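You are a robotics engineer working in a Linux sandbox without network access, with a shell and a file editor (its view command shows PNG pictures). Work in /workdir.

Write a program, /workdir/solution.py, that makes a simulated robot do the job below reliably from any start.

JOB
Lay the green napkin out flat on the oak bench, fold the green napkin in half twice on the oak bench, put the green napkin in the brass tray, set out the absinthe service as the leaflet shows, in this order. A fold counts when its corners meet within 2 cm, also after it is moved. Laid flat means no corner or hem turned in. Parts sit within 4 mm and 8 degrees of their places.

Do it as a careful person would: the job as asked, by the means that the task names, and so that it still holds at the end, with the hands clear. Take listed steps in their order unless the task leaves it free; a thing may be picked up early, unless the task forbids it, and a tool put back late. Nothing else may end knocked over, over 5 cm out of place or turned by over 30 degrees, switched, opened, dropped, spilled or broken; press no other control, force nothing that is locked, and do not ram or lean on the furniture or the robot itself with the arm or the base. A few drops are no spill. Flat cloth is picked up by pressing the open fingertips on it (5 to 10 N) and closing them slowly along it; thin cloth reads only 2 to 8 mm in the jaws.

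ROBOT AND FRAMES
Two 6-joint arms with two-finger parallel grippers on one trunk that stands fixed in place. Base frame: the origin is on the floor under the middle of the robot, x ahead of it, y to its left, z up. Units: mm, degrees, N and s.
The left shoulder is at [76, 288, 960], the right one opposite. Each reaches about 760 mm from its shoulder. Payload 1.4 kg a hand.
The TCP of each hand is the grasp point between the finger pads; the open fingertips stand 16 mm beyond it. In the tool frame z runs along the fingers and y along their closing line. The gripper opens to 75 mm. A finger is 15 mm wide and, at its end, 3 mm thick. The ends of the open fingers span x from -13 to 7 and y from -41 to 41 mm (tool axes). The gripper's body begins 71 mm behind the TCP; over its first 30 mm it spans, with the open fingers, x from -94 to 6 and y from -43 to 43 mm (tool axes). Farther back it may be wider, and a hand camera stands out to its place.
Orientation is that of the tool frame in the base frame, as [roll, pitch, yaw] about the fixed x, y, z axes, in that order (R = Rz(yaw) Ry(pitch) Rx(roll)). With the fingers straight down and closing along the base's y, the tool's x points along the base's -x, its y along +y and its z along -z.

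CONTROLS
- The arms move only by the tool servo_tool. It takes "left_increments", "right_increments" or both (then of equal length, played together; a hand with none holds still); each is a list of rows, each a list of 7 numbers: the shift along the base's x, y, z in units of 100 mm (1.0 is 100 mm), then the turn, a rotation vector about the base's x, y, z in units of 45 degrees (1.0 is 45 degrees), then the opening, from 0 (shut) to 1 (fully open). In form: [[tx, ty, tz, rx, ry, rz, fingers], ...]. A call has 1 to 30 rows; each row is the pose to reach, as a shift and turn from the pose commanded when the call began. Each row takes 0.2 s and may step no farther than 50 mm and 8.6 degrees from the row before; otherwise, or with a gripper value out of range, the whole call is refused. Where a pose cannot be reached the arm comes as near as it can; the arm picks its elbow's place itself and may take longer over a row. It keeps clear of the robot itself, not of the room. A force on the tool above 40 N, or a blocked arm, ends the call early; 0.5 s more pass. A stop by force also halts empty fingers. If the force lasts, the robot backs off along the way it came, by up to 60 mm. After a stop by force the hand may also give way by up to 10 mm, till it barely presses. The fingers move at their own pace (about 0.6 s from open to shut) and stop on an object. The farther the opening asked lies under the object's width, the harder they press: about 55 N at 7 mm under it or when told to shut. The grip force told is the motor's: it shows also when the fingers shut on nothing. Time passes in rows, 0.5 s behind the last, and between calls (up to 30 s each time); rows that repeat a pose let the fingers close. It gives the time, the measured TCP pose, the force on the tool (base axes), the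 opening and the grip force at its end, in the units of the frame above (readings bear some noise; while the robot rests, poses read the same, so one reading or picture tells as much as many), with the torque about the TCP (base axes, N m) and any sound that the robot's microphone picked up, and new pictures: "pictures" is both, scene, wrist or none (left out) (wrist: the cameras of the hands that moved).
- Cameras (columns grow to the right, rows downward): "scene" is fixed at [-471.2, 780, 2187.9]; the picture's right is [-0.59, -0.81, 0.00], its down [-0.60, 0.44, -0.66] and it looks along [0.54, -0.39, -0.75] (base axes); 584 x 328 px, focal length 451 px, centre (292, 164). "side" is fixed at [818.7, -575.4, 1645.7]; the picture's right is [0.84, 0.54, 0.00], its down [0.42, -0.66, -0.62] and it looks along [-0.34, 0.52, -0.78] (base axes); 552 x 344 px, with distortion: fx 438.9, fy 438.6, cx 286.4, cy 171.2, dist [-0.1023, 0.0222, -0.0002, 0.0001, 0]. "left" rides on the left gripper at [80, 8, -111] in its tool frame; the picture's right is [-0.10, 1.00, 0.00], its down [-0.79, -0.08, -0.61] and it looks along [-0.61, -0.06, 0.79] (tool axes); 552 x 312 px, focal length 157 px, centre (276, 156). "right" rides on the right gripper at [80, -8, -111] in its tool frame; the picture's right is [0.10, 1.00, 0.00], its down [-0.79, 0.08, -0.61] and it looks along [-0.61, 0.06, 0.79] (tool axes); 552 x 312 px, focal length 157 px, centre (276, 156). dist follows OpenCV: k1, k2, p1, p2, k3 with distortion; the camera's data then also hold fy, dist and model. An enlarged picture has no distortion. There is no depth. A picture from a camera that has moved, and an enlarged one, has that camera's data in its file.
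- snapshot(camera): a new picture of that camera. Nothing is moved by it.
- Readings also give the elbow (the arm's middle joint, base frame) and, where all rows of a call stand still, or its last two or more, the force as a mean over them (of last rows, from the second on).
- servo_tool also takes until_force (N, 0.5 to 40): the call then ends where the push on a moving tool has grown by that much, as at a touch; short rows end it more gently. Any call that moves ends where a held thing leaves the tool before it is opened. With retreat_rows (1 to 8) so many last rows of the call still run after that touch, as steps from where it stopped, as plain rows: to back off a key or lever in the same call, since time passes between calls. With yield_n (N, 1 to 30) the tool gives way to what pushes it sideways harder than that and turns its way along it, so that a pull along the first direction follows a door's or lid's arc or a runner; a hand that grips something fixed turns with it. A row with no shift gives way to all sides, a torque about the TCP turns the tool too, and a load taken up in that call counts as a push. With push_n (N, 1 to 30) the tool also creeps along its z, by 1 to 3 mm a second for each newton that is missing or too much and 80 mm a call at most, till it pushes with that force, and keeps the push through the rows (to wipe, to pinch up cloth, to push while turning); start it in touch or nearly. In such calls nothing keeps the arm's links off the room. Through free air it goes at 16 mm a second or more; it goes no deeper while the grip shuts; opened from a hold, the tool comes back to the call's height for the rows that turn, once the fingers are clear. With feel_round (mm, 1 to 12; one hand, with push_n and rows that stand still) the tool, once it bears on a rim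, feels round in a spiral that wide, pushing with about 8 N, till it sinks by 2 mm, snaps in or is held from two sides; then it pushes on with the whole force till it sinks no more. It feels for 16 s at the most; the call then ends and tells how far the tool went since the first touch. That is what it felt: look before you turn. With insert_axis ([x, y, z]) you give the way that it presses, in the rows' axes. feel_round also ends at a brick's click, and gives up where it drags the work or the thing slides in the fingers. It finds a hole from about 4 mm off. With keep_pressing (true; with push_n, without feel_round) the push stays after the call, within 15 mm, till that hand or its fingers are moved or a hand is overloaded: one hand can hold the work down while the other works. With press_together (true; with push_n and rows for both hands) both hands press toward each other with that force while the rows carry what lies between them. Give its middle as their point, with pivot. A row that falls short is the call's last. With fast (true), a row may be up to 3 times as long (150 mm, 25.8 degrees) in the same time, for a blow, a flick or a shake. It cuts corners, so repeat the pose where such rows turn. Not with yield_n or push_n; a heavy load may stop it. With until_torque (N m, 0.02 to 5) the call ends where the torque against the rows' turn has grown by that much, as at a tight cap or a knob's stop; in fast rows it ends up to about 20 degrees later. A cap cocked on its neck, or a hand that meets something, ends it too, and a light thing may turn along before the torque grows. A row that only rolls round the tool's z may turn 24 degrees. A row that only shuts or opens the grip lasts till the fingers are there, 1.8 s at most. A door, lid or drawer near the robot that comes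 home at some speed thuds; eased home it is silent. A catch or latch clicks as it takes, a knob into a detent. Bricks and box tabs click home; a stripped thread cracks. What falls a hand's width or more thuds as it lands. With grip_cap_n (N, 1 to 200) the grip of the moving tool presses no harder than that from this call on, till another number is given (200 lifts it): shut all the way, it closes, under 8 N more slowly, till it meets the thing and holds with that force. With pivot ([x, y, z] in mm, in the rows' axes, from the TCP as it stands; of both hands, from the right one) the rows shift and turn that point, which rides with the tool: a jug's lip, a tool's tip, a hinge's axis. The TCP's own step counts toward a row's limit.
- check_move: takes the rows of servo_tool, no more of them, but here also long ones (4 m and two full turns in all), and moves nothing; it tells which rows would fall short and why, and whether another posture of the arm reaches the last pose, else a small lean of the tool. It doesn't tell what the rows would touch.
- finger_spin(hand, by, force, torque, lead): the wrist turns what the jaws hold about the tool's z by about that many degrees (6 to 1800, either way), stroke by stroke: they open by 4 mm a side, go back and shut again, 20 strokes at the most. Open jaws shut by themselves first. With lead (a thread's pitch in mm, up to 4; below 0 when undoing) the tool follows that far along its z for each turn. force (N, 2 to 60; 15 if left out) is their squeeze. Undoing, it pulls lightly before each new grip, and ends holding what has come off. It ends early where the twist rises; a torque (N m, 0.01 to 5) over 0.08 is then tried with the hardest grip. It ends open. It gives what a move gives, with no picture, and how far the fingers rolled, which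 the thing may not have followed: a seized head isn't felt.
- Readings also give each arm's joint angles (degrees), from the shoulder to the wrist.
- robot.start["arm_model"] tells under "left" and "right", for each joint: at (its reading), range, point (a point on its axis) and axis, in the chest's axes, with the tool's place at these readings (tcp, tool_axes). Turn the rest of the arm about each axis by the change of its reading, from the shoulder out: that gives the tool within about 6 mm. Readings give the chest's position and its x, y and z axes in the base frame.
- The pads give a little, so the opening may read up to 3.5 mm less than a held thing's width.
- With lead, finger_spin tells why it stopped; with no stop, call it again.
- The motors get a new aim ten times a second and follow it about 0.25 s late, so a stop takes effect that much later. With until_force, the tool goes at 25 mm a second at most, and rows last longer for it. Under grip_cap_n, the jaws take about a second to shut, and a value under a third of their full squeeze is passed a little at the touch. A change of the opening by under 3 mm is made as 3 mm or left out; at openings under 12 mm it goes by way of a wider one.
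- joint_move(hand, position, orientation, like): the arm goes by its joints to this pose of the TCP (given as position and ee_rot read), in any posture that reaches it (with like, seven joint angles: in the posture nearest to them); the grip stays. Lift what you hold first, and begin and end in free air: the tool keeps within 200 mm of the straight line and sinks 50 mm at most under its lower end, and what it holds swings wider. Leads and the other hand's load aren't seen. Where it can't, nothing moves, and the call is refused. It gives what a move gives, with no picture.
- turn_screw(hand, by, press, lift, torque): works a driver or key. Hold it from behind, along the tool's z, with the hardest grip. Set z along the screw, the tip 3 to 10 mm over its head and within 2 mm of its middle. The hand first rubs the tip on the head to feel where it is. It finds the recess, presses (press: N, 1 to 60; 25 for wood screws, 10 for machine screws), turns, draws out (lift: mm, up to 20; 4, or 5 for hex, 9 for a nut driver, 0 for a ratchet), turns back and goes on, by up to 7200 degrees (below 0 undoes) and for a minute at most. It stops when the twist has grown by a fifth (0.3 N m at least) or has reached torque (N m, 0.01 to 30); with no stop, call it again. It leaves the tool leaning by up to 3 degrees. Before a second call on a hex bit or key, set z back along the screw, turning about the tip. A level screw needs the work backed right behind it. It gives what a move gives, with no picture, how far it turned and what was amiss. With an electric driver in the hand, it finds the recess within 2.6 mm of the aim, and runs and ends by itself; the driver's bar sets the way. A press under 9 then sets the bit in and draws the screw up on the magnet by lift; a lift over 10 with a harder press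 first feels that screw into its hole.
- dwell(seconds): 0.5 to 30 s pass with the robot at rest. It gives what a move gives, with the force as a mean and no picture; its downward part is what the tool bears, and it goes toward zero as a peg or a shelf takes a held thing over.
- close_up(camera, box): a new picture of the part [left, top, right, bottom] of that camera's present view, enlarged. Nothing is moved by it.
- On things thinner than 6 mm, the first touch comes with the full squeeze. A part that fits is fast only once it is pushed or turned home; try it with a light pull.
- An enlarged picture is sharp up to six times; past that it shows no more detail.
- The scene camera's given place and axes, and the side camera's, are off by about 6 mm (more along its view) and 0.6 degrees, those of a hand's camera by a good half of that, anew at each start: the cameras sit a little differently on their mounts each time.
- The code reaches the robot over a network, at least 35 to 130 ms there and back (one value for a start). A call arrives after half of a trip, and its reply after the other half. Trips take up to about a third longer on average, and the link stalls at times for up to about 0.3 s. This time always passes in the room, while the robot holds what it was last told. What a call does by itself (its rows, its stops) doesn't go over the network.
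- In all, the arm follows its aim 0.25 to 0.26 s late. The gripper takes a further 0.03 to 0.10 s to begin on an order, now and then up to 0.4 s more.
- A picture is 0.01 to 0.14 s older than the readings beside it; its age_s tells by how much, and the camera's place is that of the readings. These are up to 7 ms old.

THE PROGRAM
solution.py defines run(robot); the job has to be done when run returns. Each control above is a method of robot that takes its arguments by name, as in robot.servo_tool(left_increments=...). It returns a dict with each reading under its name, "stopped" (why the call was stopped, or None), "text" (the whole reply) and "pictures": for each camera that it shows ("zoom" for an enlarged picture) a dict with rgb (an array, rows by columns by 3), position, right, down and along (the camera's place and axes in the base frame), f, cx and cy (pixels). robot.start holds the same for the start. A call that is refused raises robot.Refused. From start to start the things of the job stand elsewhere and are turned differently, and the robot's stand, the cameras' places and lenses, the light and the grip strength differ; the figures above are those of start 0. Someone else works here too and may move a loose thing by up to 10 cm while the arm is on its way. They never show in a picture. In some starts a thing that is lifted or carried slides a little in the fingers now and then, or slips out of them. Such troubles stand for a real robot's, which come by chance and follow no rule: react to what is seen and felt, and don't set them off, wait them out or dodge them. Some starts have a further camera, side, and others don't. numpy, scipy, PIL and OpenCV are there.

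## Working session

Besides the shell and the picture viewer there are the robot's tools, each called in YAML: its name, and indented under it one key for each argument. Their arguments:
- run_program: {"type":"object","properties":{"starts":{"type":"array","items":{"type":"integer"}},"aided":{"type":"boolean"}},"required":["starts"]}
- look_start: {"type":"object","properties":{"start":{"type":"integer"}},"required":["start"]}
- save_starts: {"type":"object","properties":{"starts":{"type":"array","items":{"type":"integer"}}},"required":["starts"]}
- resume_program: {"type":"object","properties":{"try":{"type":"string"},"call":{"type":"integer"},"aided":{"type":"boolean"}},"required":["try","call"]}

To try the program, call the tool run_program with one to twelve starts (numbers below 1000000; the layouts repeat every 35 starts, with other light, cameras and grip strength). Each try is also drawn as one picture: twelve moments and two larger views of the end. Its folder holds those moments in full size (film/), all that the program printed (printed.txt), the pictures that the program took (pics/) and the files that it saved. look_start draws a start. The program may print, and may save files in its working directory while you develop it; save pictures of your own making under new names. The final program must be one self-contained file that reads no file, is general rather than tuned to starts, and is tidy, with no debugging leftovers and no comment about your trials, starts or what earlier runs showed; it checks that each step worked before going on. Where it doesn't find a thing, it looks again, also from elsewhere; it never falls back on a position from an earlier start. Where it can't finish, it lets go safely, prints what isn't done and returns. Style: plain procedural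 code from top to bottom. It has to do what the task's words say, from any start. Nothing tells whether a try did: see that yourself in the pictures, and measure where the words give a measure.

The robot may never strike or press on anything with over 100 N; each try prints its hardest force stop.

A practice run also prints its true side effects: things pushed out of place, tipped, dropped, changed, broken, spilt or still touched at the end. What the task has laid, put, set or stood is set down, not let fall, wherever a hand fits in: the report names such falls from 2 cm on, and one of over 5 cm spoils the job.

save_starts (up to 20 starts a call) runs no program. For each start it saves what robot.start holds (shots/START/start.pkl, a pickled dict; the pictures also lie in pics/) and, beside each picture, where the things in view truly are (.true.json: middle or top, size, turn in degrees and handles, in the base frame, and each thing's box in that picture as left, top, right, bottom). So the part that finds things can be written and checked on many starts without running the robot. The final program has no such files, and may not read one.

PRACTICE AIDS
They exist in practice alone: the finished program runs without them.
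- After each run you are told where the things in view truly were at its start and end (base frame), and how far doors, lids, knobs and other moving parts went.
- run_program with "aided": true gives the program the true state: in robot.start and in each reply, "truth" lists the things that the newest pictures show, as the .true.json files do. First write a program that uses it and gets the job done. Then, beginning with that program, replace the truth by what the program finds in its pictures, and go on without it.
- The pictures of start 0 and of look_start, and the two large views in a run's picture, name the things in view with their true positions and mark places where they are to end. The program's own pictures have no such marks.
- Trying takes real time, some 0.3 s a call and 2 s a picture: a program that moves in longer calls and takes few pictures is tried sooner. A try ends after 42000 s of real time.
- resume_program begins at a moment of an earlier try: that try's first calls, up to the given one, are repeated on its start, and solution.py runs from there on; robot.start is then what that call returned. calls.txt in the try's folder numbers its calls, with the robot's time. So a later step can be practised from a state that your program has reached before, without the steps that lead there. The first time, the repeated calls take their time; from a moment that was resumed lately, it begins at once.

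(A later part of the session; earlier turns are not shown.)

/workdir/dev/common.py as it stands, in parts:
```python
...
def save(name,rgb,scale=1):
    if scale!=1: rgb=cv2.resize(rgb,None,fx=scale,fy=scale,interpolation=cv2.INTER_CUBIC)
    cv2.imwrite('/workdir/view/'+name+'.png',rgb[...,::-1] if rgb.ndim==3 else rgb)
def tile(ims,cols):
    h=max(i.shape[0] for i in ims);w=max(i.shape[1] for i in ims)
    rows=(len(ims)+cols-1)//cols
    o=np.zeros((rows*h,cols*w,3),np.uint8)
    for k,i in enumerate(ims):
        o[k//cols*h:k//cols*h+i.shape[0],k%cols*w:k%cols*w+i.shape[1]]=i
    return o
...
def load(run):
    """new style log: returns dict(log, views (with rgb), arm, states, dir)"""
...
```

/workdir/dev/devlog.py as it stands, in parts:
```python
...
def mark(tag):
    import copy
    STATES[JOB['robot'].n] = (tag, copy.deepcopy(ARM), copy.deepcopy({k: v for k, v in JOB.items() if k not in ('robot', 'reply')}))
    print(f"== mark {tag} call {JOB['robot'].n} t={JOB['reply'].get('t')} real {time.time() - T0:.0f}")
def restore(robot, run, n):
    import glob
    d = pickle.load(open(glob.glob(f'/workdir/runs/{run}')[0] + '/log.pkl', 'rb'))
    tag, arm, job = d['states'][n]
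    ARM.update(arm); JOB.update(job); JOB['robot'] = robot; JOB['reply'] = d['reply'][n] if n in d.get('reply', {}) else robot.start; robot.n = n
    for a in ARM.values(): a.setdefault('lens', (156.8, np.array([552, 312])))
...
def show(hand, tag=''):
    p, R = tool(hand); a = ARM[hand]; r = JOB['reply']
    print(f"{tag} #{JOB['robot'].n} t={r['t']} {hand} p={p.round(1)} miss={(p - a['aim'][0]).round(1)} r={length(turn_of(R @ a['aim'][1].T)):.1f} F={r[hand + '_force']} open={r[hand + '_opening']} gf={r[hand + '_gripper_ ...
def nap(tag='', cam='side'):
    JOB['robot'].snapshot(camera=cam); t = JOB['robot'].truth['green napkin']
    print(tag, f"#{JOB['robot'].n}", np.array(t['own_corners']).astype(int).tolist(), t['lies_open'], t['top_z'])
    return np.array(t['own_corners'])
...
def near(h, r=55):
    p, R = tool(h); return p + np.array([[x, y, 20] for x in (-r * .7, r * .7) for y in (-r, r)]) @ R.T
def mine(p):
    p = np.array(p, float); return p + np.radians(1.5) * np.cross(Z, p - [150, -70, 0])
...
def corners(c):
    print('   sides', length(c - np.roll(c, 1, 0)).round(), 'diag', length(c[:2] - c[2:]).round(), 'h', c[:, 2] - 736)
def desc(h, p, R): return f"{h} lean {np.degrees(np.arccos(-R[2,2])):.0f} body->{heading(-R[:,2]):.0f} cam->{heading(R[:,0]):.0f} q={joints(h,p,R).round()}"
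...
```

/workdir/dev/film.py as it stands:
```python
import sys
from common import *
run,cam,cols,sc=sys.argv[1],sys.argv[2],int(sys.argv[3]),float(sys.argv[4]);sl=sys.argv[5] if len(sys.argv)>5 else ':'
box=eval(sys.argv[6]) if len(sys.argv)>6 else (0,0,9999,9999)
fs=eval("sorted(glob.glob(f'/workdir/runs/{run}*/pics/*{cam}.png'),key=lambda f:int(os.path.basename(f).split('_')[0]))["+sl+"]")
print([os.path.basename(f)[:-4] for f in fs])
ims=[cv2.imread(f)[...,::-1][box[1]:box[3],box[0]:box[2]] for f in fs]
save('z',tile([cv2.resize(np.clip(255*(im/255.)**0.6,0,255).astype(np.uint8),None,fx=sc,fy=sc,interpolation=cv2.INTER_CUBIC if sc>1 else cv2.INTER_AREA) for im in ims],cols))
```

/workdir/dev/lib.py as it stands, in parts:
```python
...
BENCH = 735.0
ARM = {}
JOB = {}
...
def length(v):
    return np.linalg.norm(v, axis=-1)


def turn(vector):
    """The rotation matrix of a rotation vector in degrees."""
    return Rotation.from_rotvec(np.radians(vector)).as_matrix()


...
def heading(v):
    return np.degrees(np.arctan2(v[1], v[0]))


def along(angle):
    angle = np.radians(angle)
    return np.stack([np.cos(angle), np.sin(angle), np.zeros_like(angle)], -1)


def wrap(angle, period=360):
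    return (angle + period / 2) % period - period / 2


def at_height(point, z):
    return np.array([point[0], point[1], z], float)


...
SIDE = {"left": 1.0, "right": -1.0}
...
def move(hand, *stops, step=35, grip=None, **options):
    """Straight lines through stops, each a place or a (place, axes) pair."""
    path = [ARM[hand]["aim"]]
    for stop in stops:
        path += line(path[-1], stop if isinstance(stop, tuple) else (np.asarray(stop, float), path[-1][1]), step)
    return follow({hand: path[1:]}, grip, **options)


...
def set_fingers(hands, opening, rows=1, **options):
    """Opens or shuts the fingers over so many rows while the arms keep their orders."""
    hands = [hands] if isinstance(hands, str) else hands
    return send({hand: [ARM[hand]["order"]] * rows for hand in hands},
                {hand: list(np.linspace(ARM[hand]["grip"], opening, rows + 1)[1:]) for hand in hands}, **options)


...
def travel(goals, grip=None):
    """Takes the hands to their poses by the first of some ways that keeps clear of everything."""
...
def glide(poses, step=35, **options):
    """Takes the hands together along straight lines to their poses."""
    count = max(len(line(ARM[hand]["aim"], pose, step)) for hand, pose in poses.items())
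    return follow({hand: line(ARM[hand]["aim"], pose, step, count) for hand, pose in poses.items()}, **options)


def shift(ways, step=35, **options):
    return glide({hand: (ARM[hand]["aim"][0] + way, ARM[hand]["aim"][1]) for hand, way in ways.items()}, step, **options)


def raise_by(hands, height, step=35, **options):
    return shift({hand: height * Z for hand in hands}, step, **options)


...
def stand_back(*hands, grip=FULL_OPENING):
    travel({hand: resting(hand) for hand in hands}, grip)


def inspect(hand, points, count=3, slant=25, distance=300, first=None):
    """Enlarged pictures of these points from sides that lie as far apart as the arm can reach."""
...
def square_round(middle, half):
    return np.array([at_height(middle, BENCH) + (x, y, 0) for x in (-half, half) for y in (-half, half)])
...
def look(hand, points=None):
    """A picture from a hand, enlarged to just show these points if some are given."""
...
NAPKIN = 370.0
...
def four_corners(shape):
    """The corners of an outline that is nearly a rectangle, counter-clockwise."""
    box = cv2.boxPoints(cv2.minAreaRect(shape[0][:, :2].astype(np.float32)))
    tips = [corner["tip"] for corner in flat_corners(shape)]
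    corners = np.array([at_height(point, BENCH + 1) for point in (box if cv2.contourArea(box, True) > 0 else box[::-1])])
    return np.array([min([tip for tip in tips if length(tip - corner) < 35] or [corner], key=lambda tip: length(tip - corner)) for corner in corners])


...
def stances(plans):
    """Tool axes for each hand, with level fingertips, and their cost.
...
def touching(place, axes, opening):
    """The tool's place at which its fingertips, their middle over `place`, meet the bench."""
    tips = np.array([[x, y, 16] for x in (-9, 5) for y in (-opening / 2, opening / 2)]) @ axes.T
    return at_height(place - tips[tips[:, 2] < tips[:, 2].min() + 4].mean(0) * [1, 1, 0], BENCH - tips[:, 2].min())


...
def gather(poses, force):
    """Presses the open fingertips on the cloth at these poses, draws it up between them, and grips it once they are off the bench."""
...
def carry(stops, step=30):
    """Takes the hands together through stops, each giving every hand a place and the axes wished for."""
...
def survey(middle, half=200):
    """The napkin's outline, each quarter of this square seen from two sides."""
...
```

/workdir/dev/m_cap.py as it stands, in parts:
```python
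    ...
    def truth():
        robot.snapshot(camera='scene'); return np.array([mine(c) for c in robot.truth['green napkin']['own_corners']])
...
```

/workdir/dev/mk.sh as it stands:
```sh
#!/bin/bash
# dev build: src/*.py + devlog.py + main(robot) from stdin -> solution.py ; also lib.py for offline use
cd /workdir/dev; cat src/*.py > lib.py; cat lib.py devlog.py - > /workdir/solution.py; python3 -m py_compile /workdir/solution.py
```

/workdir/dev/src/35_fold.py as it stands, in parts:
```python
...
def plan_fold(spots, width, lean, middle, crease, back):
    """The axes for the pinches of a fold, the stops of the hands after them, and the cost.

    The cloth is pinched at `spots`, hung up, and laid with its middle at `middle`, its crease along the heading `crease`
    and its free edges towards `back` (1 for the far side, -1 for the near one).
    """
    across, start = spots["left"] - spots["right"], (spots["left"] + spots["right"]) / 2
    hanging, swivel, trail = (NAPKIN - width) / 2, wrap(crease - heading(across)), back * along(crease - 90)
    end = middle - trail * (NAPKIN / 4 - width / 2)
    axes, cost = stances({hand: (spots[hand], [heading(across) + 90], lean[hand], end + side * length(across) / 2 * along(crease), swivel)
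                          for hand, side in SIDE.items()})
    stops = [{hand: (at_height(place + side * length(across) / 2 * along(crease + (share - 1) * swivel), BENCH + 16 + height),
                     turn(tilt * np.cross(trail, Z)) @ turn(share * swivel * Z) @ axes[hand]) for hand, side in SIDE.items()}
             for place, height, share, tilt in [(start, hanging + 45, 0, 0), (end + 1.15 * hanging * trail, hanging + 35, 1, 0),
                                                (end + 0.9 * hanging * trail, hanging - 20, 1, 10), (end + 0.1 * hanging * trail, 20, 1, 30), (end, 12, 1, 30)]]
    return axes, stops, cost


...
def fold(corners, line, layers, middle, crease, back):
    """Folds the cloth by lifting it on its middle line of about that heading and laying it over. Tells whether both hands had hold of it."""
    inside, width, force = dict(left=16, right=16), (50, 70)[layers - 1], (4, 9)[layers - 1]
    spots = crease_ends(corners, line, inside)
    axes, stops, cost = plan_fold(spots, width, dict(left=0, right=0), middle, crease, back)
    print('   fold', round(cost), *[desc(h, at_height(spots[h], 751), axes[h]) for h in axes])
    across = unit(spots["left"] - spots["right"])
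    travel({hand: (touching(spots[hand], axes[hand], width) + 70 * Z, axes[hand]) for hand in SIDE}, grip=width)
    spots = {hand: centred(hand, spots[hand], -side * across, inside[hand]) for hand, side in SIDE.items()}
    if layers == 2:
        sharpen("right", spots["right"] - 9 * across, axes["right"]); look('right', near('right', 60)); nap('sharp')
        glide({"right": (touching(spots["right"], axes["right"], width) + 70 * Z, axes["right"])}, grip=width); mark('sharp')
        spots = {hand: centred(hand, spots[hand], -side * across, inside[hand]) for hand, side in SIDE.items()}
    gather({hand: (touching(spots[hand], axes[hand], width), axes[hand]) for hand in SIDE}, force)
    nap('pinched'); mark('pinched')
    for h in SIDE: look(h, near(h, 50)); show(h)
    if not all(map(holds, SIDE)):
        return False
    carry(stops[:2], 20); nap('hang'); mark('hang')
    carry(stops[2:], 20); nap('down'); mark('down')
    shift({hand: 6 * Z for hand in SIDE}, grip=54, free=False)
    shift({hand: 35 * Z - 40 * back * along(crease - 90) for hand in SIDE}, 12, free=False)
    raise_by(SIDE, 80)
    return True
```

resume_program:
  try: "050_start0"
  call: 203
  aided: true

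```text
start 0: the program ran to its end; ended at 598 s after 55 calls; force stops 0; side effects: none; picture: runs/063_start0/film.png
truly, at the start (base frame, mm): green napkin middle [499.0, 104.0, 758.0], its own corners [[436.0, 115.0, 736.0], [488.0, -4.0, 736.0], [492.0, 109.0, 806.0], [510.0, 226.0, 736.0]], 18% lying open; oak bench top [587.0, 220.0, 735.0], turned -90.0 degrees; linen tray top [439.0, 413.0, 739.0], turned -93.0 degrees; walnut serving plank middle [515.0, -259.0, 766.0], turned -91.0 degrees; reservoir glass middle [247.0, -173.0, 789.0], turned 176.0 degrees; small carafe middle [411.0, -188.0, 800.0], turned -63.0 degrees; absinthe miniature middle [394.0, -285.0, 784.0], turned -148.0 degrees; dripper bowl middle [282.0, -248.0, 756.0], turned -173.0 degrees; absinthe sugar cube middle [304.0, -149.0, 752.0], turned -151.0 degrees; carafe stopper middle [294.0, -391.0, 759.0], turned 71.0 degrees; stirrer middle [369.0, -371.0, 803.0], turned -91.0 degrees; absinthe board middle [401.0, -258.0, 753.0], turned -91.0 degrees; brass tray middle [439.0, 413.0, 746.0], turned -93.0 degrees
truly, at the end (base frame, mm): green napkin middle [419.0, 66.0, 740.0], its own corners [[520.0, 136.0, 736.0], [517.0, 140.0, 749.0], [518.0, 137.0, 753.0], [508.0, 142.0, 738.0]], 25% lying open; oak bench top [587.0, 220.0, 735.0], turned -90.0 degrees; linen tray top [399.0, 484.0, 739.0], turned -95.0 degrees; walnut serving plank middle [515.0, -259.0, 766.0], turned -91.0 degrees; reservoir glass middle [247.0, -173.0, 789.0], turned 176.0 degrees; small carafe middle [411.0, -188.0, 800.0], turned -63.0 degrees; absinthe miniature middle [394.0, -285.0, 784.0], turned -148.0 degrees; dripper bowl middle [282.0, -248.0, 756.0], turned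 -173.0 degrees; absinthe sugar cube middle [304.0, -149.0, 752.0], turned -151.0 degrees; carafe stopper middle [294.0, -391.0, 759.0], turned 71.0 degrees; stirrer middle [369.0, -371.0, 803.0], turned -91.0 degrees; absinthe board middle [401.0, -258.0, 753.0], turned -91.0 degrees; brass tray middle [399.0, 484.0, 746.0], turned -95.0 degrees; small wooden bin middle [753.0, -331.0, 772.0], turned -85.0 degrees
   fold 18 left lean 0 body->-180 cam->47 q=[  21.   47.   92.   40.   90. -111.] right lean 36 body->-133 cam->-133 q=[ 50.  45. 104.  -4.  91.   2.]
   centred left [190.  188.8] 20.2
   centred right [196.3 187. ] 10.8
sharp #223 [[358, 314, 736], [629, 57, 737], [628, 46, 737], [364, 310, 736]] 0.51 748.0
== mark sharp call 224 t=534.3 real 124
   centred left [189.9 188.5] 16.0
   centred right [190.5 192.5] 19.3
   land {'left': array([-0.41,  0.97,  0.  ]), 'right': array([1.27, 0.46, 0.  ])}
pinched #237 [[381, 299, 736], [604, 76, 736], [602, 70, 738], [388, 293, 736]] 0.43 776.0
== mark pinched call 237 t=554.4 real 267
 #238 t=554.4 left p=[483.6 183.8 762.7] miss=[-1.2  1.  -0.3] r=0.5 F=[0.1, -1.0, -1.4] open=2.6 gf=55.0
 #239 t=554.4 right p=[376.3  74.5 763.3] miss=[0.8 2.2 0.4] r=0.6 F=[0.5, -0.7, 0.1] open=2.4 gf=55.2
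   carry cost 0.4
hang #241 [[527, 130, 744], [548, 127, 769], [553, 125, 767], [529, 131, 765]] 0.06 951.0
== mark hang call 241 t=560.4 real 312
   carry cost 1.3
down #243 [[520, 136, 736], [516, 140, 749], [517, 137, 753], [508, 142, 738]] 0.23 777.0
== mark down call 243 t=565.1 real 351
quarter #247 [[520, 136, 736], [517, 140, 749], [518, 137, 753], [508, 142, 738]] 0.25 759.0
   sides [14. 14.  5. 19.] diag [17. 14.] h [ 0. 13. 17.  2.]
== mark quarter call 258 t=598.1 real 401
```

```bash
cd /workdir/dev; python3 - <<'E'
from common import *
L=load('063_start0'); print([(v['n'],v.get('file'),round(v['f'])) for v in L['views']])
vs=[v for v in L['views'] if v.get('file','').endswith('zoom')]
save('z',tile([cv2.resize(np.clip(255*(v['rgb']/255.)**.7,0,255).astype(np.uint8),None,fx=.7,fy=.7) for v in vs],3))
E
```

```text
[(205, '248_left', 157), (206, '249_right', 157), (222, '266_zoom', 559), (225, '269_left', 157), (226, '270_right', 157), (238, '283_zoom', 689), (239, '284_zoom', 680), (250, '295_zoom', 202), (252, '298_zoom', 262), (256, '302_zoom', 201), (258, '304_zoom', 294)]
```

View /workdir/view/z.png

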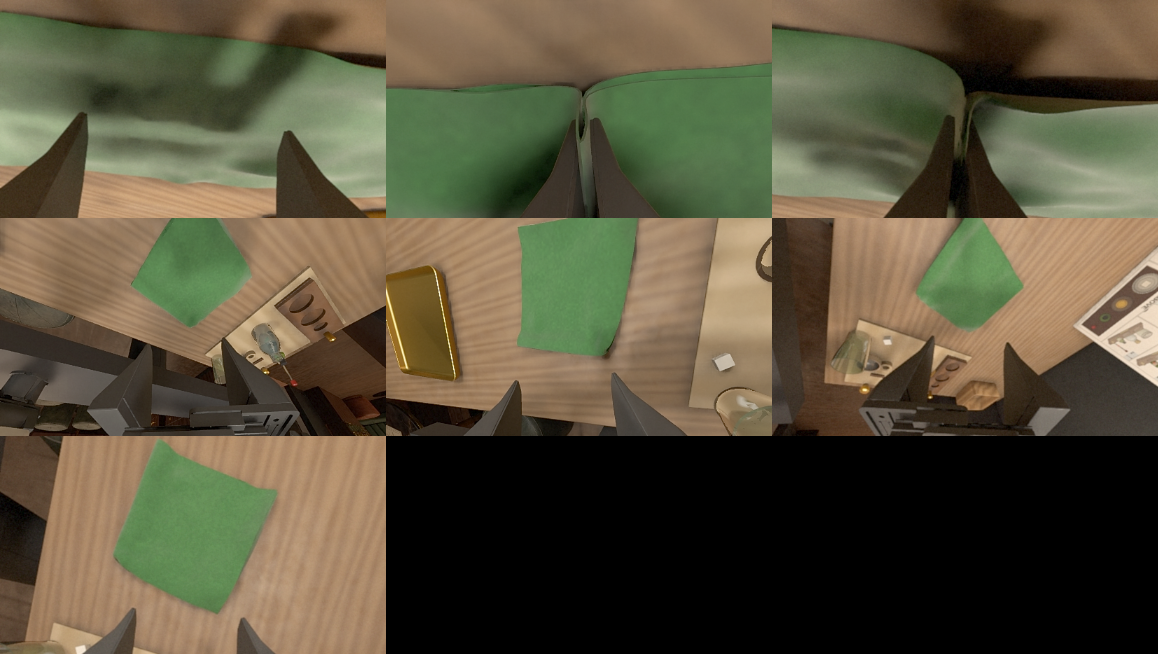

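```bash
cd /workdir/dev
./mk.sh <<'E'
def main(robot):
    restore(robot, '063_start0', 258)
    c = four_corners(JOB['shape']); print(c); mid = c.mean(0)
    C = c[np.argmax((c - mid) @ along(215))]; inward = heading(mid - C)
    stand_back('right')
    p = C + 24 * along(inward)
    tray, yaw = mine((399, 484, 739)), -95 + 1.5
    way = min((yaw + 45 + 90 * k for k in range(4)), key=lambda a: abs(wrap(a - 135)))
    end = tray + 105 * along(way)
    R, cost = stances({'left': (p, [inward], 0, end, wrap(way - inward - 180))}); R = R['left']; print(cost, desc('left', at_height(p, 751), R), way)
    P = touching(p, R, 70); travel({'left': (P + 70 * Z, R)}, 70)
    gather({'left': (P, R)}, 8); show('left'); look('left', near('left', 60)); nap('pinched'); mark('pinched')
    R2 = turn(wrap(way - inward - 180) * Z) @ R
    carry([{'left': (at_height(p + 60 * along(inward), 880), R)}, {'left': (at_height(mid + 60 * along(inward), 1030), R)}], 20); nap('hang')
    carry([{'left': (at_height(end - 270 * along(way), 1030), R2)}], 20); nap('over'); mark('over')
    T = lambda a: turn(a * np.cross(-along(way), Z)) @ R2
    carry([{'left': (at_height(end - 215 * along(way), 970), T(10))}, {'left': (at_height(end - 110 * along(way), 850), T(20))}], 20); nap('half')
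    carry([{'left': (at_height(end - 20 * along(way), 778), T(30))}, {'left': (at_height(end, 770), T(30))}], 20); nap('down'); mark('down')
    shift({'left': 6 * Z}, grip=40, free=False); shift({'left': 45 * Z + 25 * along(way)}, 12, free=False); raise_by(['left'], 80)
    corners(nap('in tray')); inspect('left', square_round(tray, 130), 2, 25, 330); mark('tray')
E
```

```text
(no output)
```

resume_program:
  try: "063_start0"
  call: 258
  aided: true

```text
start 0: the program ran to its end; ended at 662 s after 30 calls; force stops 0; side effects: none; picture: runs/064_start0/film.png
truly, at the start (base frame, mm): green napkin middle [499.0, 104.0, 758.0], its own corners [[436.0, 115.0, 736.0], [488.0, -4.0, 736.0], [492.0, 109.0, 806.0], [510.0, 226.0, 736.0]], 18% lying open; oak bench top [587.0, 220.0, 735.0], turned -90.0 degrees; linen tray top [439.0, 413.0, 739.0], turned -93.0 degrees; walnut serving plank middle [515.0, -259.0, 766.0], turned -91.0 degrees; reservoir glass middle [247.0, -173.0, 789.0], turned 176.0 degrees; small carafe middle [411.0, -188.0, 800.0], turned -63.0 degrees; absinthe miniature middle [394.0, -285.0, 784.0], turned -148.0 degrees; dripper bowl middle [282.0, -248.0, 756.0], turned -173.0 degrees; absinthe sugar cube middle [304.0, -149.0, 752.0], turned -151.0 degrees; carafe stopper middle [294.0, -391.0, 759.0], turned 71.0 degrees; stirrer middle [369.0, -371.0, 803.0], turned -91.0 degrees; absinthe board middle [401.0, -258.0, 753.0], turned -91.0 degrees; brass tray middle [439.0, 413.0, 746.0], turned -93.0 degrees
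truly, at the end (base frame, mm): green napkin middle [367.0, 527.0, 752.0], its own corners [[425.0, 475.0, 740.0], [419.0, 460.0, 753.0], [421.0, 457.0, 759.0], [439.0, 492.0, 742.0]], 17% lying open; oak bench top [587.0, 220.0, 735.0], turned -90.0 degrees; linen tray top [399.0, 484.0, 739.0], turned -95.0 degrees; walnut serving plank middle [515.0, -259.0, 766.0], turned -91.0 degrees; reservoir glass middle [247.0, -173.0, 789.0], turned 176.0 degrees; small carafe middle [411.0, -188.0, 800.0], turned -63.0 degrees; absinthe miniature middle [394.0, -285.0, 784.0], turned -148.0 degrees; dripper bowl middle [282.0, -248.0, 756.0], turned -173.0 degrees; absinthe sugar cube middle [304.0, -149.0, 752.0], turned -151.0 degrees; carafe stopper middle [294.0, -391.0, 759.0], turned 71.0 degrees; stirrer middle [369.0, -371.0, 803.0], turned -91.0 degrees; brass tray middle [399.0, 484.0, 746.0], turned -95.0 degrees; absinthe board middle [401.0, -258.0, 753.0], turned -91.0 degrees
[[315.86   3.62 736.  ]
 [486.76 -30.81 736.  ]
 [514.   146.38 736.  ]
 [332.97 175.68 736.  ]]
80.05619956891306 left lean 0 body->-180 cam->126 q=[47. 51. 85. 44. 90. -7.] 131.5
   land {'left': array([0.37, 0.93, 0.  ])}
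!! call 265 stopped in row 4 (left hand): the held thing left the tool; the commanded pose is now the measured one []
 #270 t=630.1 left p=[335.3  21.7 764.5] miss=[-0.2  0.6 -0.5] r=0.3 F=[-0.7, 0.1, -1.0] open=2.6 gf=55.3
pinched #272 [[518, 121, 736], [498, 125, 740], [494, 120, 740], [491, 133, 736]] 0.24 782.0
== mark pinched call 272 t=630.1 real 523
   carry cost 1.2
hang #274 [[493, 100, 797], [540, 76, 838], [545, 80, 842], [448, 82, 801]] 0.08 1049.0
   carry cost 4.3
over #276 [[476, 417, 802], [506, 395, 826], [510, 389, 826], [513, 429, 820]] 0.09 1047.0
== mark over call 276 t=640.5 real 584
   carry cost 15.2
half #278 [[428, 458, 739], [431, 432, 743], [438, 423, 740], [443, 472, 741]] 0.11 863.0
   carry cost 29.4
down #280 [[425, 476, 740], [419, 461, 754], [423, 459, 758], [438, 494, 741]] 0.16 787.0
== mark down call 280 t=648.7 real 646
in tray #284 [[425, 475, 740], [419, 460, 753], [421, 457, 759], [439, 492, 742]] 0.17 788.0
   sides [22. 21.  7. 43.] diag [26. 39.] h [ 4. 17. 23.  6.]
== mark tray call 288 t=662.0 real 674
```

```bash
cd /workdir/dev; python3 film.py 064_start0 side 3 1.3 '-6:' '(150,20,450,220)'; cp ../view/z.png ../view/y.png
```

```text
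['320_side', '322_side', '324_side', '326_side', '328_side', '333_side']
```

View /workdir/view/y.png

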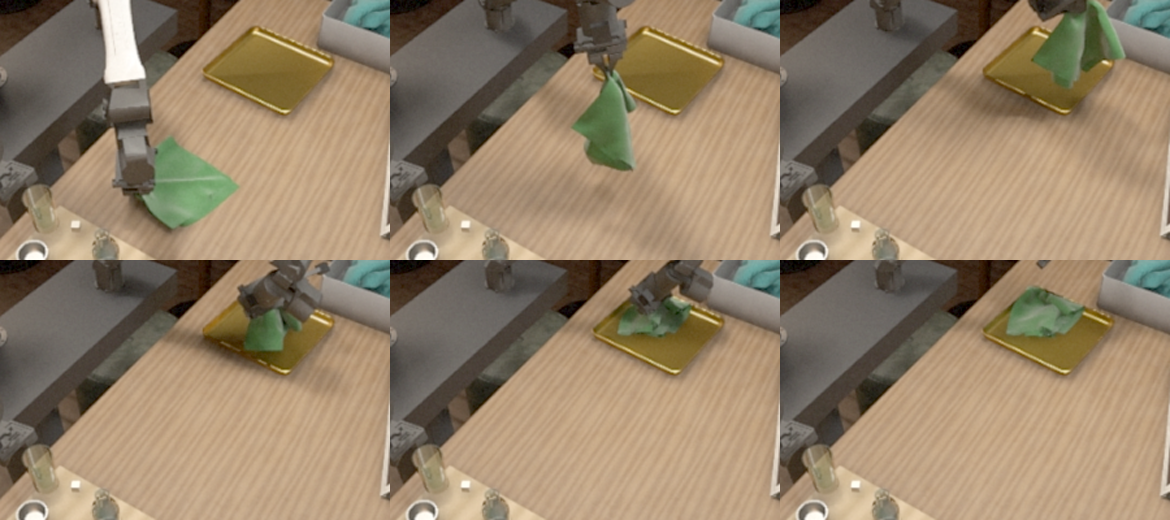

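```bash
cd /workdir/dev
./mk.sh <<'E'
def slide_tray(c, yaw, way):
    h = 'left'; u = along(yaw); p = at_height(c - 115 * u, 735 + 16 + 8)
    R, cost = stances({h: (p, [yaw], 0, p + way, 0)}); R = R[h]
    travel({h: (p + 90 * Z, R)}, 30); move(h, p, step=15); set_fingers(h, 0, rows=4); show(h, 'rim')
    move(h, p + 3 * Z, free=False); carry([{h: (p + way + 3 * Z, R)}], step=15); show(h, 'slid'); raise_by([h], -3, free=False)
    set_fingers(h, 30, rows=2); raise_by([h], 100)
def main(robot):
    restore(robot, '063_start0', 243)
    trail = along(-10); held = {h: ARM[h]['aim'] for h in SIDE}
    tilt = lambda a: turn(a * np.cross(trail, Z))
    tips = {h: p + 16 * R[:, 2] for h, (p, R) in held.items()}; print(tips)
    def at(a, dz=0, ahead=0):
        return {h: (tips[h] + dz * Z - ahead * trail - 16 * (tilt(a - 30) @ R)[:, 2], tilt(a - 30) @ R) for h, (p, R) in held.items()}
    carry([at(0, -3, 4), at(-30, -4, 4)], 15); nap('bent')
    for h in SIDE: show(h); print(desc(h, *ARM[h]['aim']))
    carry([at(0, -3, 4)], 15)
    grips = {h: ARM[h]['aim'] for h in SIDE}
    set_fingers(list(SIDE), 44, rows=2); raise_by(SIDE, 70, 12); corners(nap('released'))
    for h in SIDE: look(h, near(h, 80) - 60 * Z)
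    stand_back('right'); JOB['grips'] = grips; mark('released')
    tray = mine((399, 484, 739)); goal = np.array([345, 325, 739.])
    slide_tray(tray, -93.5 + 90 + 180, goal - tray); robot.snapshot(camera='side'); t = robot.truth['brass tray']; print(t); mark('tray near')
    tray, yaw = mine(t['centre']), t['yaw'] + 1.5 + 180
    travel({h: (p + 70 * Z, R) for h, (p, R) in grips.items()}, 44); glide(grips, 12, free=False)
    for h in SIDE: look(h, near(h, 50))
    for cap in (6, 20, 200): set_fingers(list(SIDE), 0, grip_cap_n=cap)
    for h in SIDE: show(h)
    corners(nap('regripped')); mark('regripped')
    across = grips['left'][0] - grips['right'][0]; start = (grips['left'][0] + grips['right'][0]) / 2; swivel = wrap(yaw - heading(across)); trail = along(yaw - 90); hanging = 150
    end = tray - trail * 62
    stops = [{hand: (at_height(place + side * length(across) / 2 * along(yaw + (share - 1) * swivel), BENCH + 20 + height),
                     turn(a * np.cross(trail, Z)) @ turn(share * swivel * Z) @ grips[hand][1]) for hand, side in SIDE.items()}
             for place, height, share, a in [(start + 0.3 * hanging * trail, 0.6 * hanging, 0, 10), (start + 0.9 * hanging * trail, hanging + 50, 0, 0), (end + 1.1 * hanging * trail, hanging + 50, 1, 0),
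                                             (end + 0.9 * hanging * trail, hanging - 20, 1, 10), (end + 0.1 * hanging * trail, 20, 1, 30), (end, 12, 1, 30)]]
    carry(stops[:3], 20); nap('hang'); mark('hang')
    carry(stops[3:], 20); corners(nap('down')); mark('down')
    shift({hand: 6 * Z for hand in SIDE}, grip=40, free=False)
    shift({hand: 45 * Z - 30 * trail for hand in SIDE}, 12, free=False)
    raise_by(SIDE, 80); corners(nap('in tray')); stand_back('right'); inspect('left', square_round(tray, 130), 2, 25, 330); mark('in tray')
E
```

```text
(no output)
```

resume_program:
  try: "063_start0"
  call: 243
  aided: true

```text
start 0: the program ran to its end; ended at 656 s after 41 calls; force stops 0; side effects: none; picture: runs/065_start0/film.png
truly, at the start (base frame, mm): green napkin middle [499.0, 104.0, 758.0], its own corners [[436.0, 115.0, 736.0], [488.0, -4.0, 736.0], [492.0, 109.0, 806.0], [510.0, 226.0, 736.0]], 18% lying open; oak bench top [587.0, 220.0, 735.0], turned -90.0 degrees; linen tray top [439.0, 413.0, 739.0], turned -93.0 degrees; walnut serving plank middle [515.0, -259.0, 766.0], turned -91.0 degrees; reservoir glass middle [247.0, -173.0, 789.0], turned 176.0 degrees; small carafe middle [411.0, -188.0, 800.0], turned -63.0 degrees; absinthe miniature middle [394.0, -285.0, 784.0], turned -148.0 degrees; dripper bowl middle [282.0, -248.0, 756.0], turned -173.0 degrees; absinthe sugar cube middle [304.0, -149.0, 752.0], turned -151.0 degrees; carafe stopper middle [294.0, -391.0, 759.0], turned 71.0 degrees; stirrer middle [369.0, -371.0, 803.0], turned -91.0 degrees; absinthe board middle [401.0, -258.0, 753.0], turned -91.0 degrees; brass tray middle [439.0, 413.0, 746.0], turned -93.0 degrees
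truly, at the end (base frame, mm): green napkin middle [411.0, 441.0, 748.0], its own corners [[537.0, 491.0, 745.0], [508.0, 505.0, 741.0], [509.0, 504.0, 742.0], [477.0, 468.0, 739.0]], 25% lying open; oak bench top [587.0, 220.0, 735.0], turned -90.0 degrees; linen tray top [403.0, 445.0, 739.0], turned -104.0 degrees; walnut serving plank middle [515.0, -259.0, 766.0], turned -91.0 degrees; reservoir glass middle [247.0, -173.0, 789.0], turned 176.0 degrees; small carafe middle [411.0, -188.0, 800.0], turned -63.0 degrees; absinthe miniature middle [394.0, -285.0, 784.0], turned -148.0 degrees; dripper bowl middle [282.0, -248.0, 756.0], turned -173.0 degrees; absinthe sugar cube middle [304.0, -149.0, 752.0], turned -151.0 degrees; carafe stopper middle [294.0, -391.0, 759.0], turned 71.0 degrees; stirrer middle [369.0, -371.0, 803.0], turned -91.0 degrees; brass tray middle [403.0, 445.0, 746.0], turned -104.0 degrees; absinthe board middle [401.0, -258.0, 753.0], turned -91.0 degrees; absinthe leaflet middle [847.0, 383.0, 868.0], turned -74.0 degrees
{'left': array([362.3 , 155.33, 748.35]), 'right': array([335.56,  21.85, 750.4 ])}
   carry cost 2.8
bent #245 [[532, 126, 736], [514, 135, 738], [518, 131, 740], [499, 141, 736]] 0.22 775.0
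 #245 t=569.3 left p=[370.4 153.  757.4] miss=[ 2.7 -1.7  0.1] r=0.8 F=[-1.3, 0.1, 1.3] open=2.6 gf=54.8
left lean 19 body->-6 cam->81 q=[ 29.  49.  90.  58.  83. -72.]
 #245 t=569.3 right p=[348.5  15.8 760.6] miss=[9.3 4.  5. ] r=2.2 F=[-1.0, 0.1, 2.4] open=2.4 gf=54.9
right lean 44 body->-68 cam->-107 q=[ 36.  45. 102.  20.  48. -41.]
   carry cost 0.0
released #249 [[522, 132, 736], [508, 140, 738], [513, 136, 739], [487, 146, 736]] 0.25 769.0
   sides [38. 16.  6. 28.] diag [10. 22.] h [0. 2. 3. 0.]
== mark released call 252 t=585.3 real 441
rim #255 t=593.8 left p=[500.8 480.6 755.1] miss=[ 1.5 -2.9 -3.9] r=0.6 F=[-0.1, -0.4, 0.6] open=0.0 gf=38.8
   carry cost 0.0
slid #257 t=599.5 left p=[462.9 324.6 765.4] miss=[3.1 6.7 3.4] r=1.3 F=[2.2, 1.5, 0.9] open=0.0 gf=38.9
{'name': 'brass tray', 'centre': [404.0, 442.0, 746.0], 'size': [250.0, 250.0, 22.0], 'yaw': -104.0, 'tilt': 0, 'foot_top_z': [735.0, 757.0]}
== mark tray near call 261 t=605.6 real 465
 #268 t=619.5 left p=[358.9 159.9 759.4] miss=[-1.2  3.9 -1.8] r=1.0 F=[-0.1, -1.0, 5.1] open=2.6 gf=55.0
 #268 t=619.5 right p=[332.1  13.4 759.1] miss=[-1.3  0.6 -0.8] r=0.5 F=[0.1, -0.3, 2.1] open=2.4 gf=27.8
regripped #269 [[526, 127, 736], [513, 135, 738], [516, 134, 740], [492, 142, 736]] 0.24 767.0
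   sides [37. 15.  4. 26.] diag [13. 22.] h [0. 2. 4. 0.]
== mark regripped call 269 t=619.5 real 523
   carry cost 330.1
hang #272 [[544, 473, 750], [527, 485, 777], [528, 483, 780], [495, 440, 752]] 0.08 959.0
== mark hang call 272 t=629.2 real 588
   carry cost 223.1
down #274 [[538, 489, 746], [508, 503, 741], [508, 503, 742], [477, 466, 739]] 0.24 777.0
   sides [66. 33.  1. 48.] diag [33. 48.] h [10.  5.  6.  3.]
== mark down call 274 t=634.7 real 631
in tray #278 [[537, 491, 745], [508, 505, 741], [509, 504, 742], [477, 468, 739]] 0.25 782.0
   sides [65. 32.  2. 48.] diag [31. 48.] h [9. 5. 6. 3.]
== mark in tray call 284 t=655.5 real 674
```

```bash
cd /workdir/dev
python3 - <<'E'
from common import *
ims=[]
for f in ('060_start0/pics/211','062_start0/pics/261','062_start0/pics/266','062_start0/pics/270'):
    im=cv2.imread(f'/workdir/runs/{f}_zoom.png')[...,::-1][70:250,110:450]
    ims.append(cv2.resize(np.clip(255*(im/255.)**0.6,0,255).astype(np.uint8),None,fx=1.8,fy=1.8,interpolation=cv2.INTER_CUBIC))
save('z',tile(ims,2))
E
```

```text
(no output)
```

View /workdir/view/z.png

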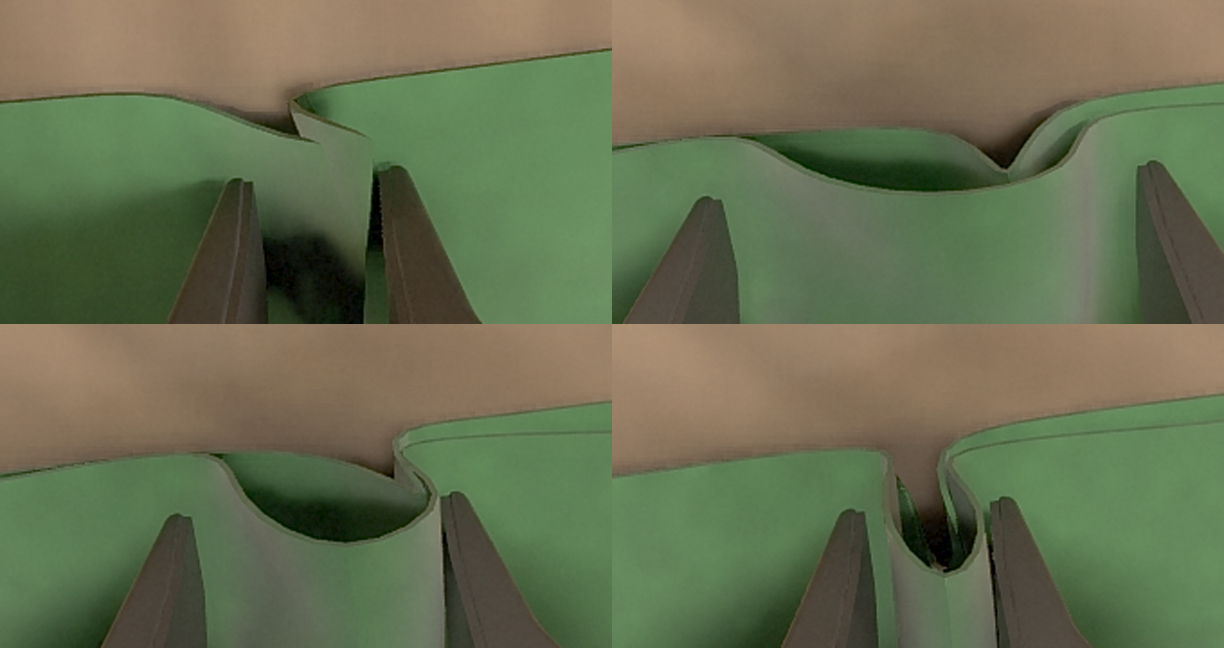

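```bash
cd /workdir/dev; python3 - <<'E'
p='src/35_fold.py'; s=open(p).read()
s=s.replace('''    gather({hand: (touching(spots[hand], axes[hand], width), axes[hand]) for hand in SIDE}, force)
    nap('pinched'); mark('pinched')
    for h in SIDE: look(h, near(h, 50)); show(h)
''','''    t0 = nap('before')
    for opening in (33, width):
        set_fingers(list(SIDE), opening)
        gather({hand: (touching(spots[hand], axes[hand], opening), axes[hand]) for hand in SIDE}, force)
        t = nap('pinched'); mark('pinched'); print('   moved', ((t - t0) @ np.cross(across, Z)).round(), [ARM[h]['opening'] for h in SIDE])
        for h in SIDE: look(h, near(h, 50))
''')
s=s.replace("(50, 70)[layers - 1], (4, 9)[layers - 1]","(44, 50)[layers - 1], (5, 9)[layers - 1]")
s=s.replace("    hanging, swivel, trail = (NAPKIN - width) / 2,","    width += 22\n    hanging, swivel, trail = (NAPKIN - width) / 2,")
open(p,'w').write(s)
E
./mk.sh <<'E'
def main(robot):
    restore(robot, '048_start0', 166)
    c = np.array([k['tip'] if isinstance(k, dict) else k for k in JOB['cs']]); c = c[np.argsort([heading(p - c.mean(0)) for p in c])]
    mid = np.array([410, 118, 736.])
    assert fold(c, 90, 1, mid, 138, 1)
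    corners(nap('strip')); JOB['shape'] = survey(mid, 200); mark('strip')
    mid = np.array([410, 70, 736.])
    assert fold(four_corners(JOB['shape']), 48, 2, mid, 85, 1)
    corners(nap('quarter')); mark('quarter')
E
```

```text
(no output)
```

resume_program:
  try: "048_start0"
  call: 166
  aided: true

```text
start 0: the program ran to its end; ended at 624 s after 124 calls; force stops 0; side effects: none; picture: runs/066_start0/film.png
truly, at the start (base frame, mm): green napkin middle [499.0, 104.0, 758.0], its own corners [[436.0, 115.0, 736.0], [488.0, -4.0, 736.0], [492.0, 109.0, 806.0], [510.0, 226.0, 736.0]], 18% lying open; oak bench top [587.0, 220.0, 735.0], turned -90.0 degrees; linen tray top [439.0, 413.0, 739.0], turned -93.0 degrees; walnut serving plank middle [515.0, -259.0, 766.0], turned -91.0 degrees; reservoir glass middle [247.0, -173.0, 789.0], turned 176.0 degrees; small carafe middle [411.0, -188.0, 800.0], turned -63.0 degrees; absinthe miniature middle [394.0, -285.0, 784.0], turned -148.0 degrees; dripper bowl middle [282.0, -248.0, 756.0], turned -173.0 degrees; absinthe sugar cube middle [304.0, -149.0, 752.0], turned -151.0 degrees; carafe stopper middle [294.0, -391.0, 759.0], turned 71.0 degrees; stirrer middle [369.0, -371.0, 803.0], turned -91.0 degrees; absinthe board middle [401.0, -258.0, 753.0], turned -91.0 degrees; brass tray middle [439.0, 413.0, 746.0], turned -93.0 degrees
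truly, at the end (base frame, mm): green napkin middle [426.0, 61.0, 742.0], its own corners [[504.0, 114.0, 736.0], [539.0, 145.0, 736.0], [524.0, 157.0, 737.0], [502.0, 125.0, 736.0]], 27% lying open; oak bench top [587.0, 220.0, 735.0], turned -90.0 degrees; linen tray top [399.0, 484.0, 739.0], turned -95.0 degrees; walnut serving plank middle [515.0, -259.0, 766.0], turned -91.0 degrees; reservoir glass middle [247.0, -173.0, 789.0], turned 176.0 degrees; small carafe middle [411.0, -188.0, 800.0], turned -63.0 degrees; absinthe miniature middle [394.0, -285.0, 784.0], turned -148.0 degrees; dripper bowl middle [282.0, -248.0, 756.0], turned -173.0 degrees; absinthe sugar cube middle [304.0, -149.0, 752.0], turned -151.0 degrees; carafe stopper middle [294.0, -391.0, 759.0], turned 71.0 degrees; stirrer middle [369.0, -371.0, 803.0], turned -91.0 degrees; absinthe board middle [401.0, -258.0, 753.0], turned -91.0 degrees; brass tray middle [399.0, 484.0, 746.0], turned -95.0 degrees
 mark pinched call 182 t=426.1 real 99
   moved [ 14.  17. -14. -13.] [1.8, 1.5]
   land {'left': array([-0.7 , -0.67,  0.  ]), 'right': array([0.8, 0.5, 0. ])}
pinched #196 [[245, 291, 736], [252, -83, 736], [562, -75, 738], [553, 296, 736]] 0.83 774.0
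== mark pinched call 196 t=446.9 real 209
   moved [ 31.  31. -30. -31.] [2.2, 2.0]
   carry cost 6.2
hang #201 [[355, 313, 761], [642, 77, 765], [659, 91, 776], [364, 311, 762]] 0.11 947.0
== mark hang call 201 t=455.1 real 257
   carry cost 10.9
down #203 [[344, 310, 736], [621, 55, 736], [620, 54, 738], [347, 307, 737]] 0.48 773.0
== mark down call 203 t=459.9 real 285
strip #207 [[345, 310, 736], [621, 55, 736], [620, 55, 739], [347, 307, 737]] 0.5 747.0
   sides [  4. 376.   3. 372.] diag [375. 372.] h [0. 0. 3. 1.]
== mark strip call 227 t=519.8 real 363
   fold 18 left lean 0 body->-180 cam->48 q=[  22.   46.   96.   39.   90. -110.] right lean 30 body->-132 cam->-132 q=[50. 45. 99.  5. 91.  2.]
   centred left [187.8 187. ] 22.0
   centred right [190.4 183. ] 14.2
sharp #247 [[345, 310, 736], [621, 55, 736], [620, 55, 739], [347, 307, 737]] 0.51 744.0
== mark sharp call 248 t=558.0 real 472
   centred left [187.8 187.9] 16.0
   centred right [190.4 187.5] 15.3
before #251 [[345, 310, 736], [621, 55, 736], [620, 55, 739], [347, 307, 737]] 0.51 744.0
   land {'left': array([-0.64,  1.76,  0.  ]), 'right': array([1.04, 0.48, 0.  ])}
!! call 256 stopped in row 3 (right hand): the held thing left the tool; the commanded pose is now the measured one []
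pinched #264 [[356, 307, 736], [610, 54, 737], [607, 64, 740], [361, 301, 737]] 0.47 760.0
== mark pinched call 264 t=579.5 real 615
   moved [ 10.  -8. -16.  14.] [1.8, 1.8]
   land {'left': array([-2.  ,  1.43,  0.  ]), 'right': array([-2.22, -0.87,  0.  ])}
   land {'left': array([ 0.45, -0.3 ,  0.  ])}
pinched #280 [[365, 296, 736], [609, 70, 737], [603, 82, 740], [375, 287, 737]] 0.44 773.0
== mark pinched call 280 t=605.8 real 829
   moved [ 24. -19. -31.  34.] [2.6, 1.8]
   carry cost 0.7
hang #284 [[515, 122, 744], [554, 141, 752], [559, 137, 765], [519, 130, 762]] 0.08 947.0
== mark hang call 284 t=612.2 real 868
   carry cost 12.7
down #286 [[506, 117, 736], [538, 149, 736], [522, 160, 737], [503, 128, 736]] 0.26 776.0
== mark down call 286 t=616.9 real 901
quarter #290 [[504, 114, 736], [539, 145, 736], [524, 157, 737], [502, 125, 736]] 0.27 775.0
   sides [11. 47. 19. 39.] diag [47. 42.] h [0. 0. 1. 0.]
== mark quarter call 290 t=623.5 real 922
```

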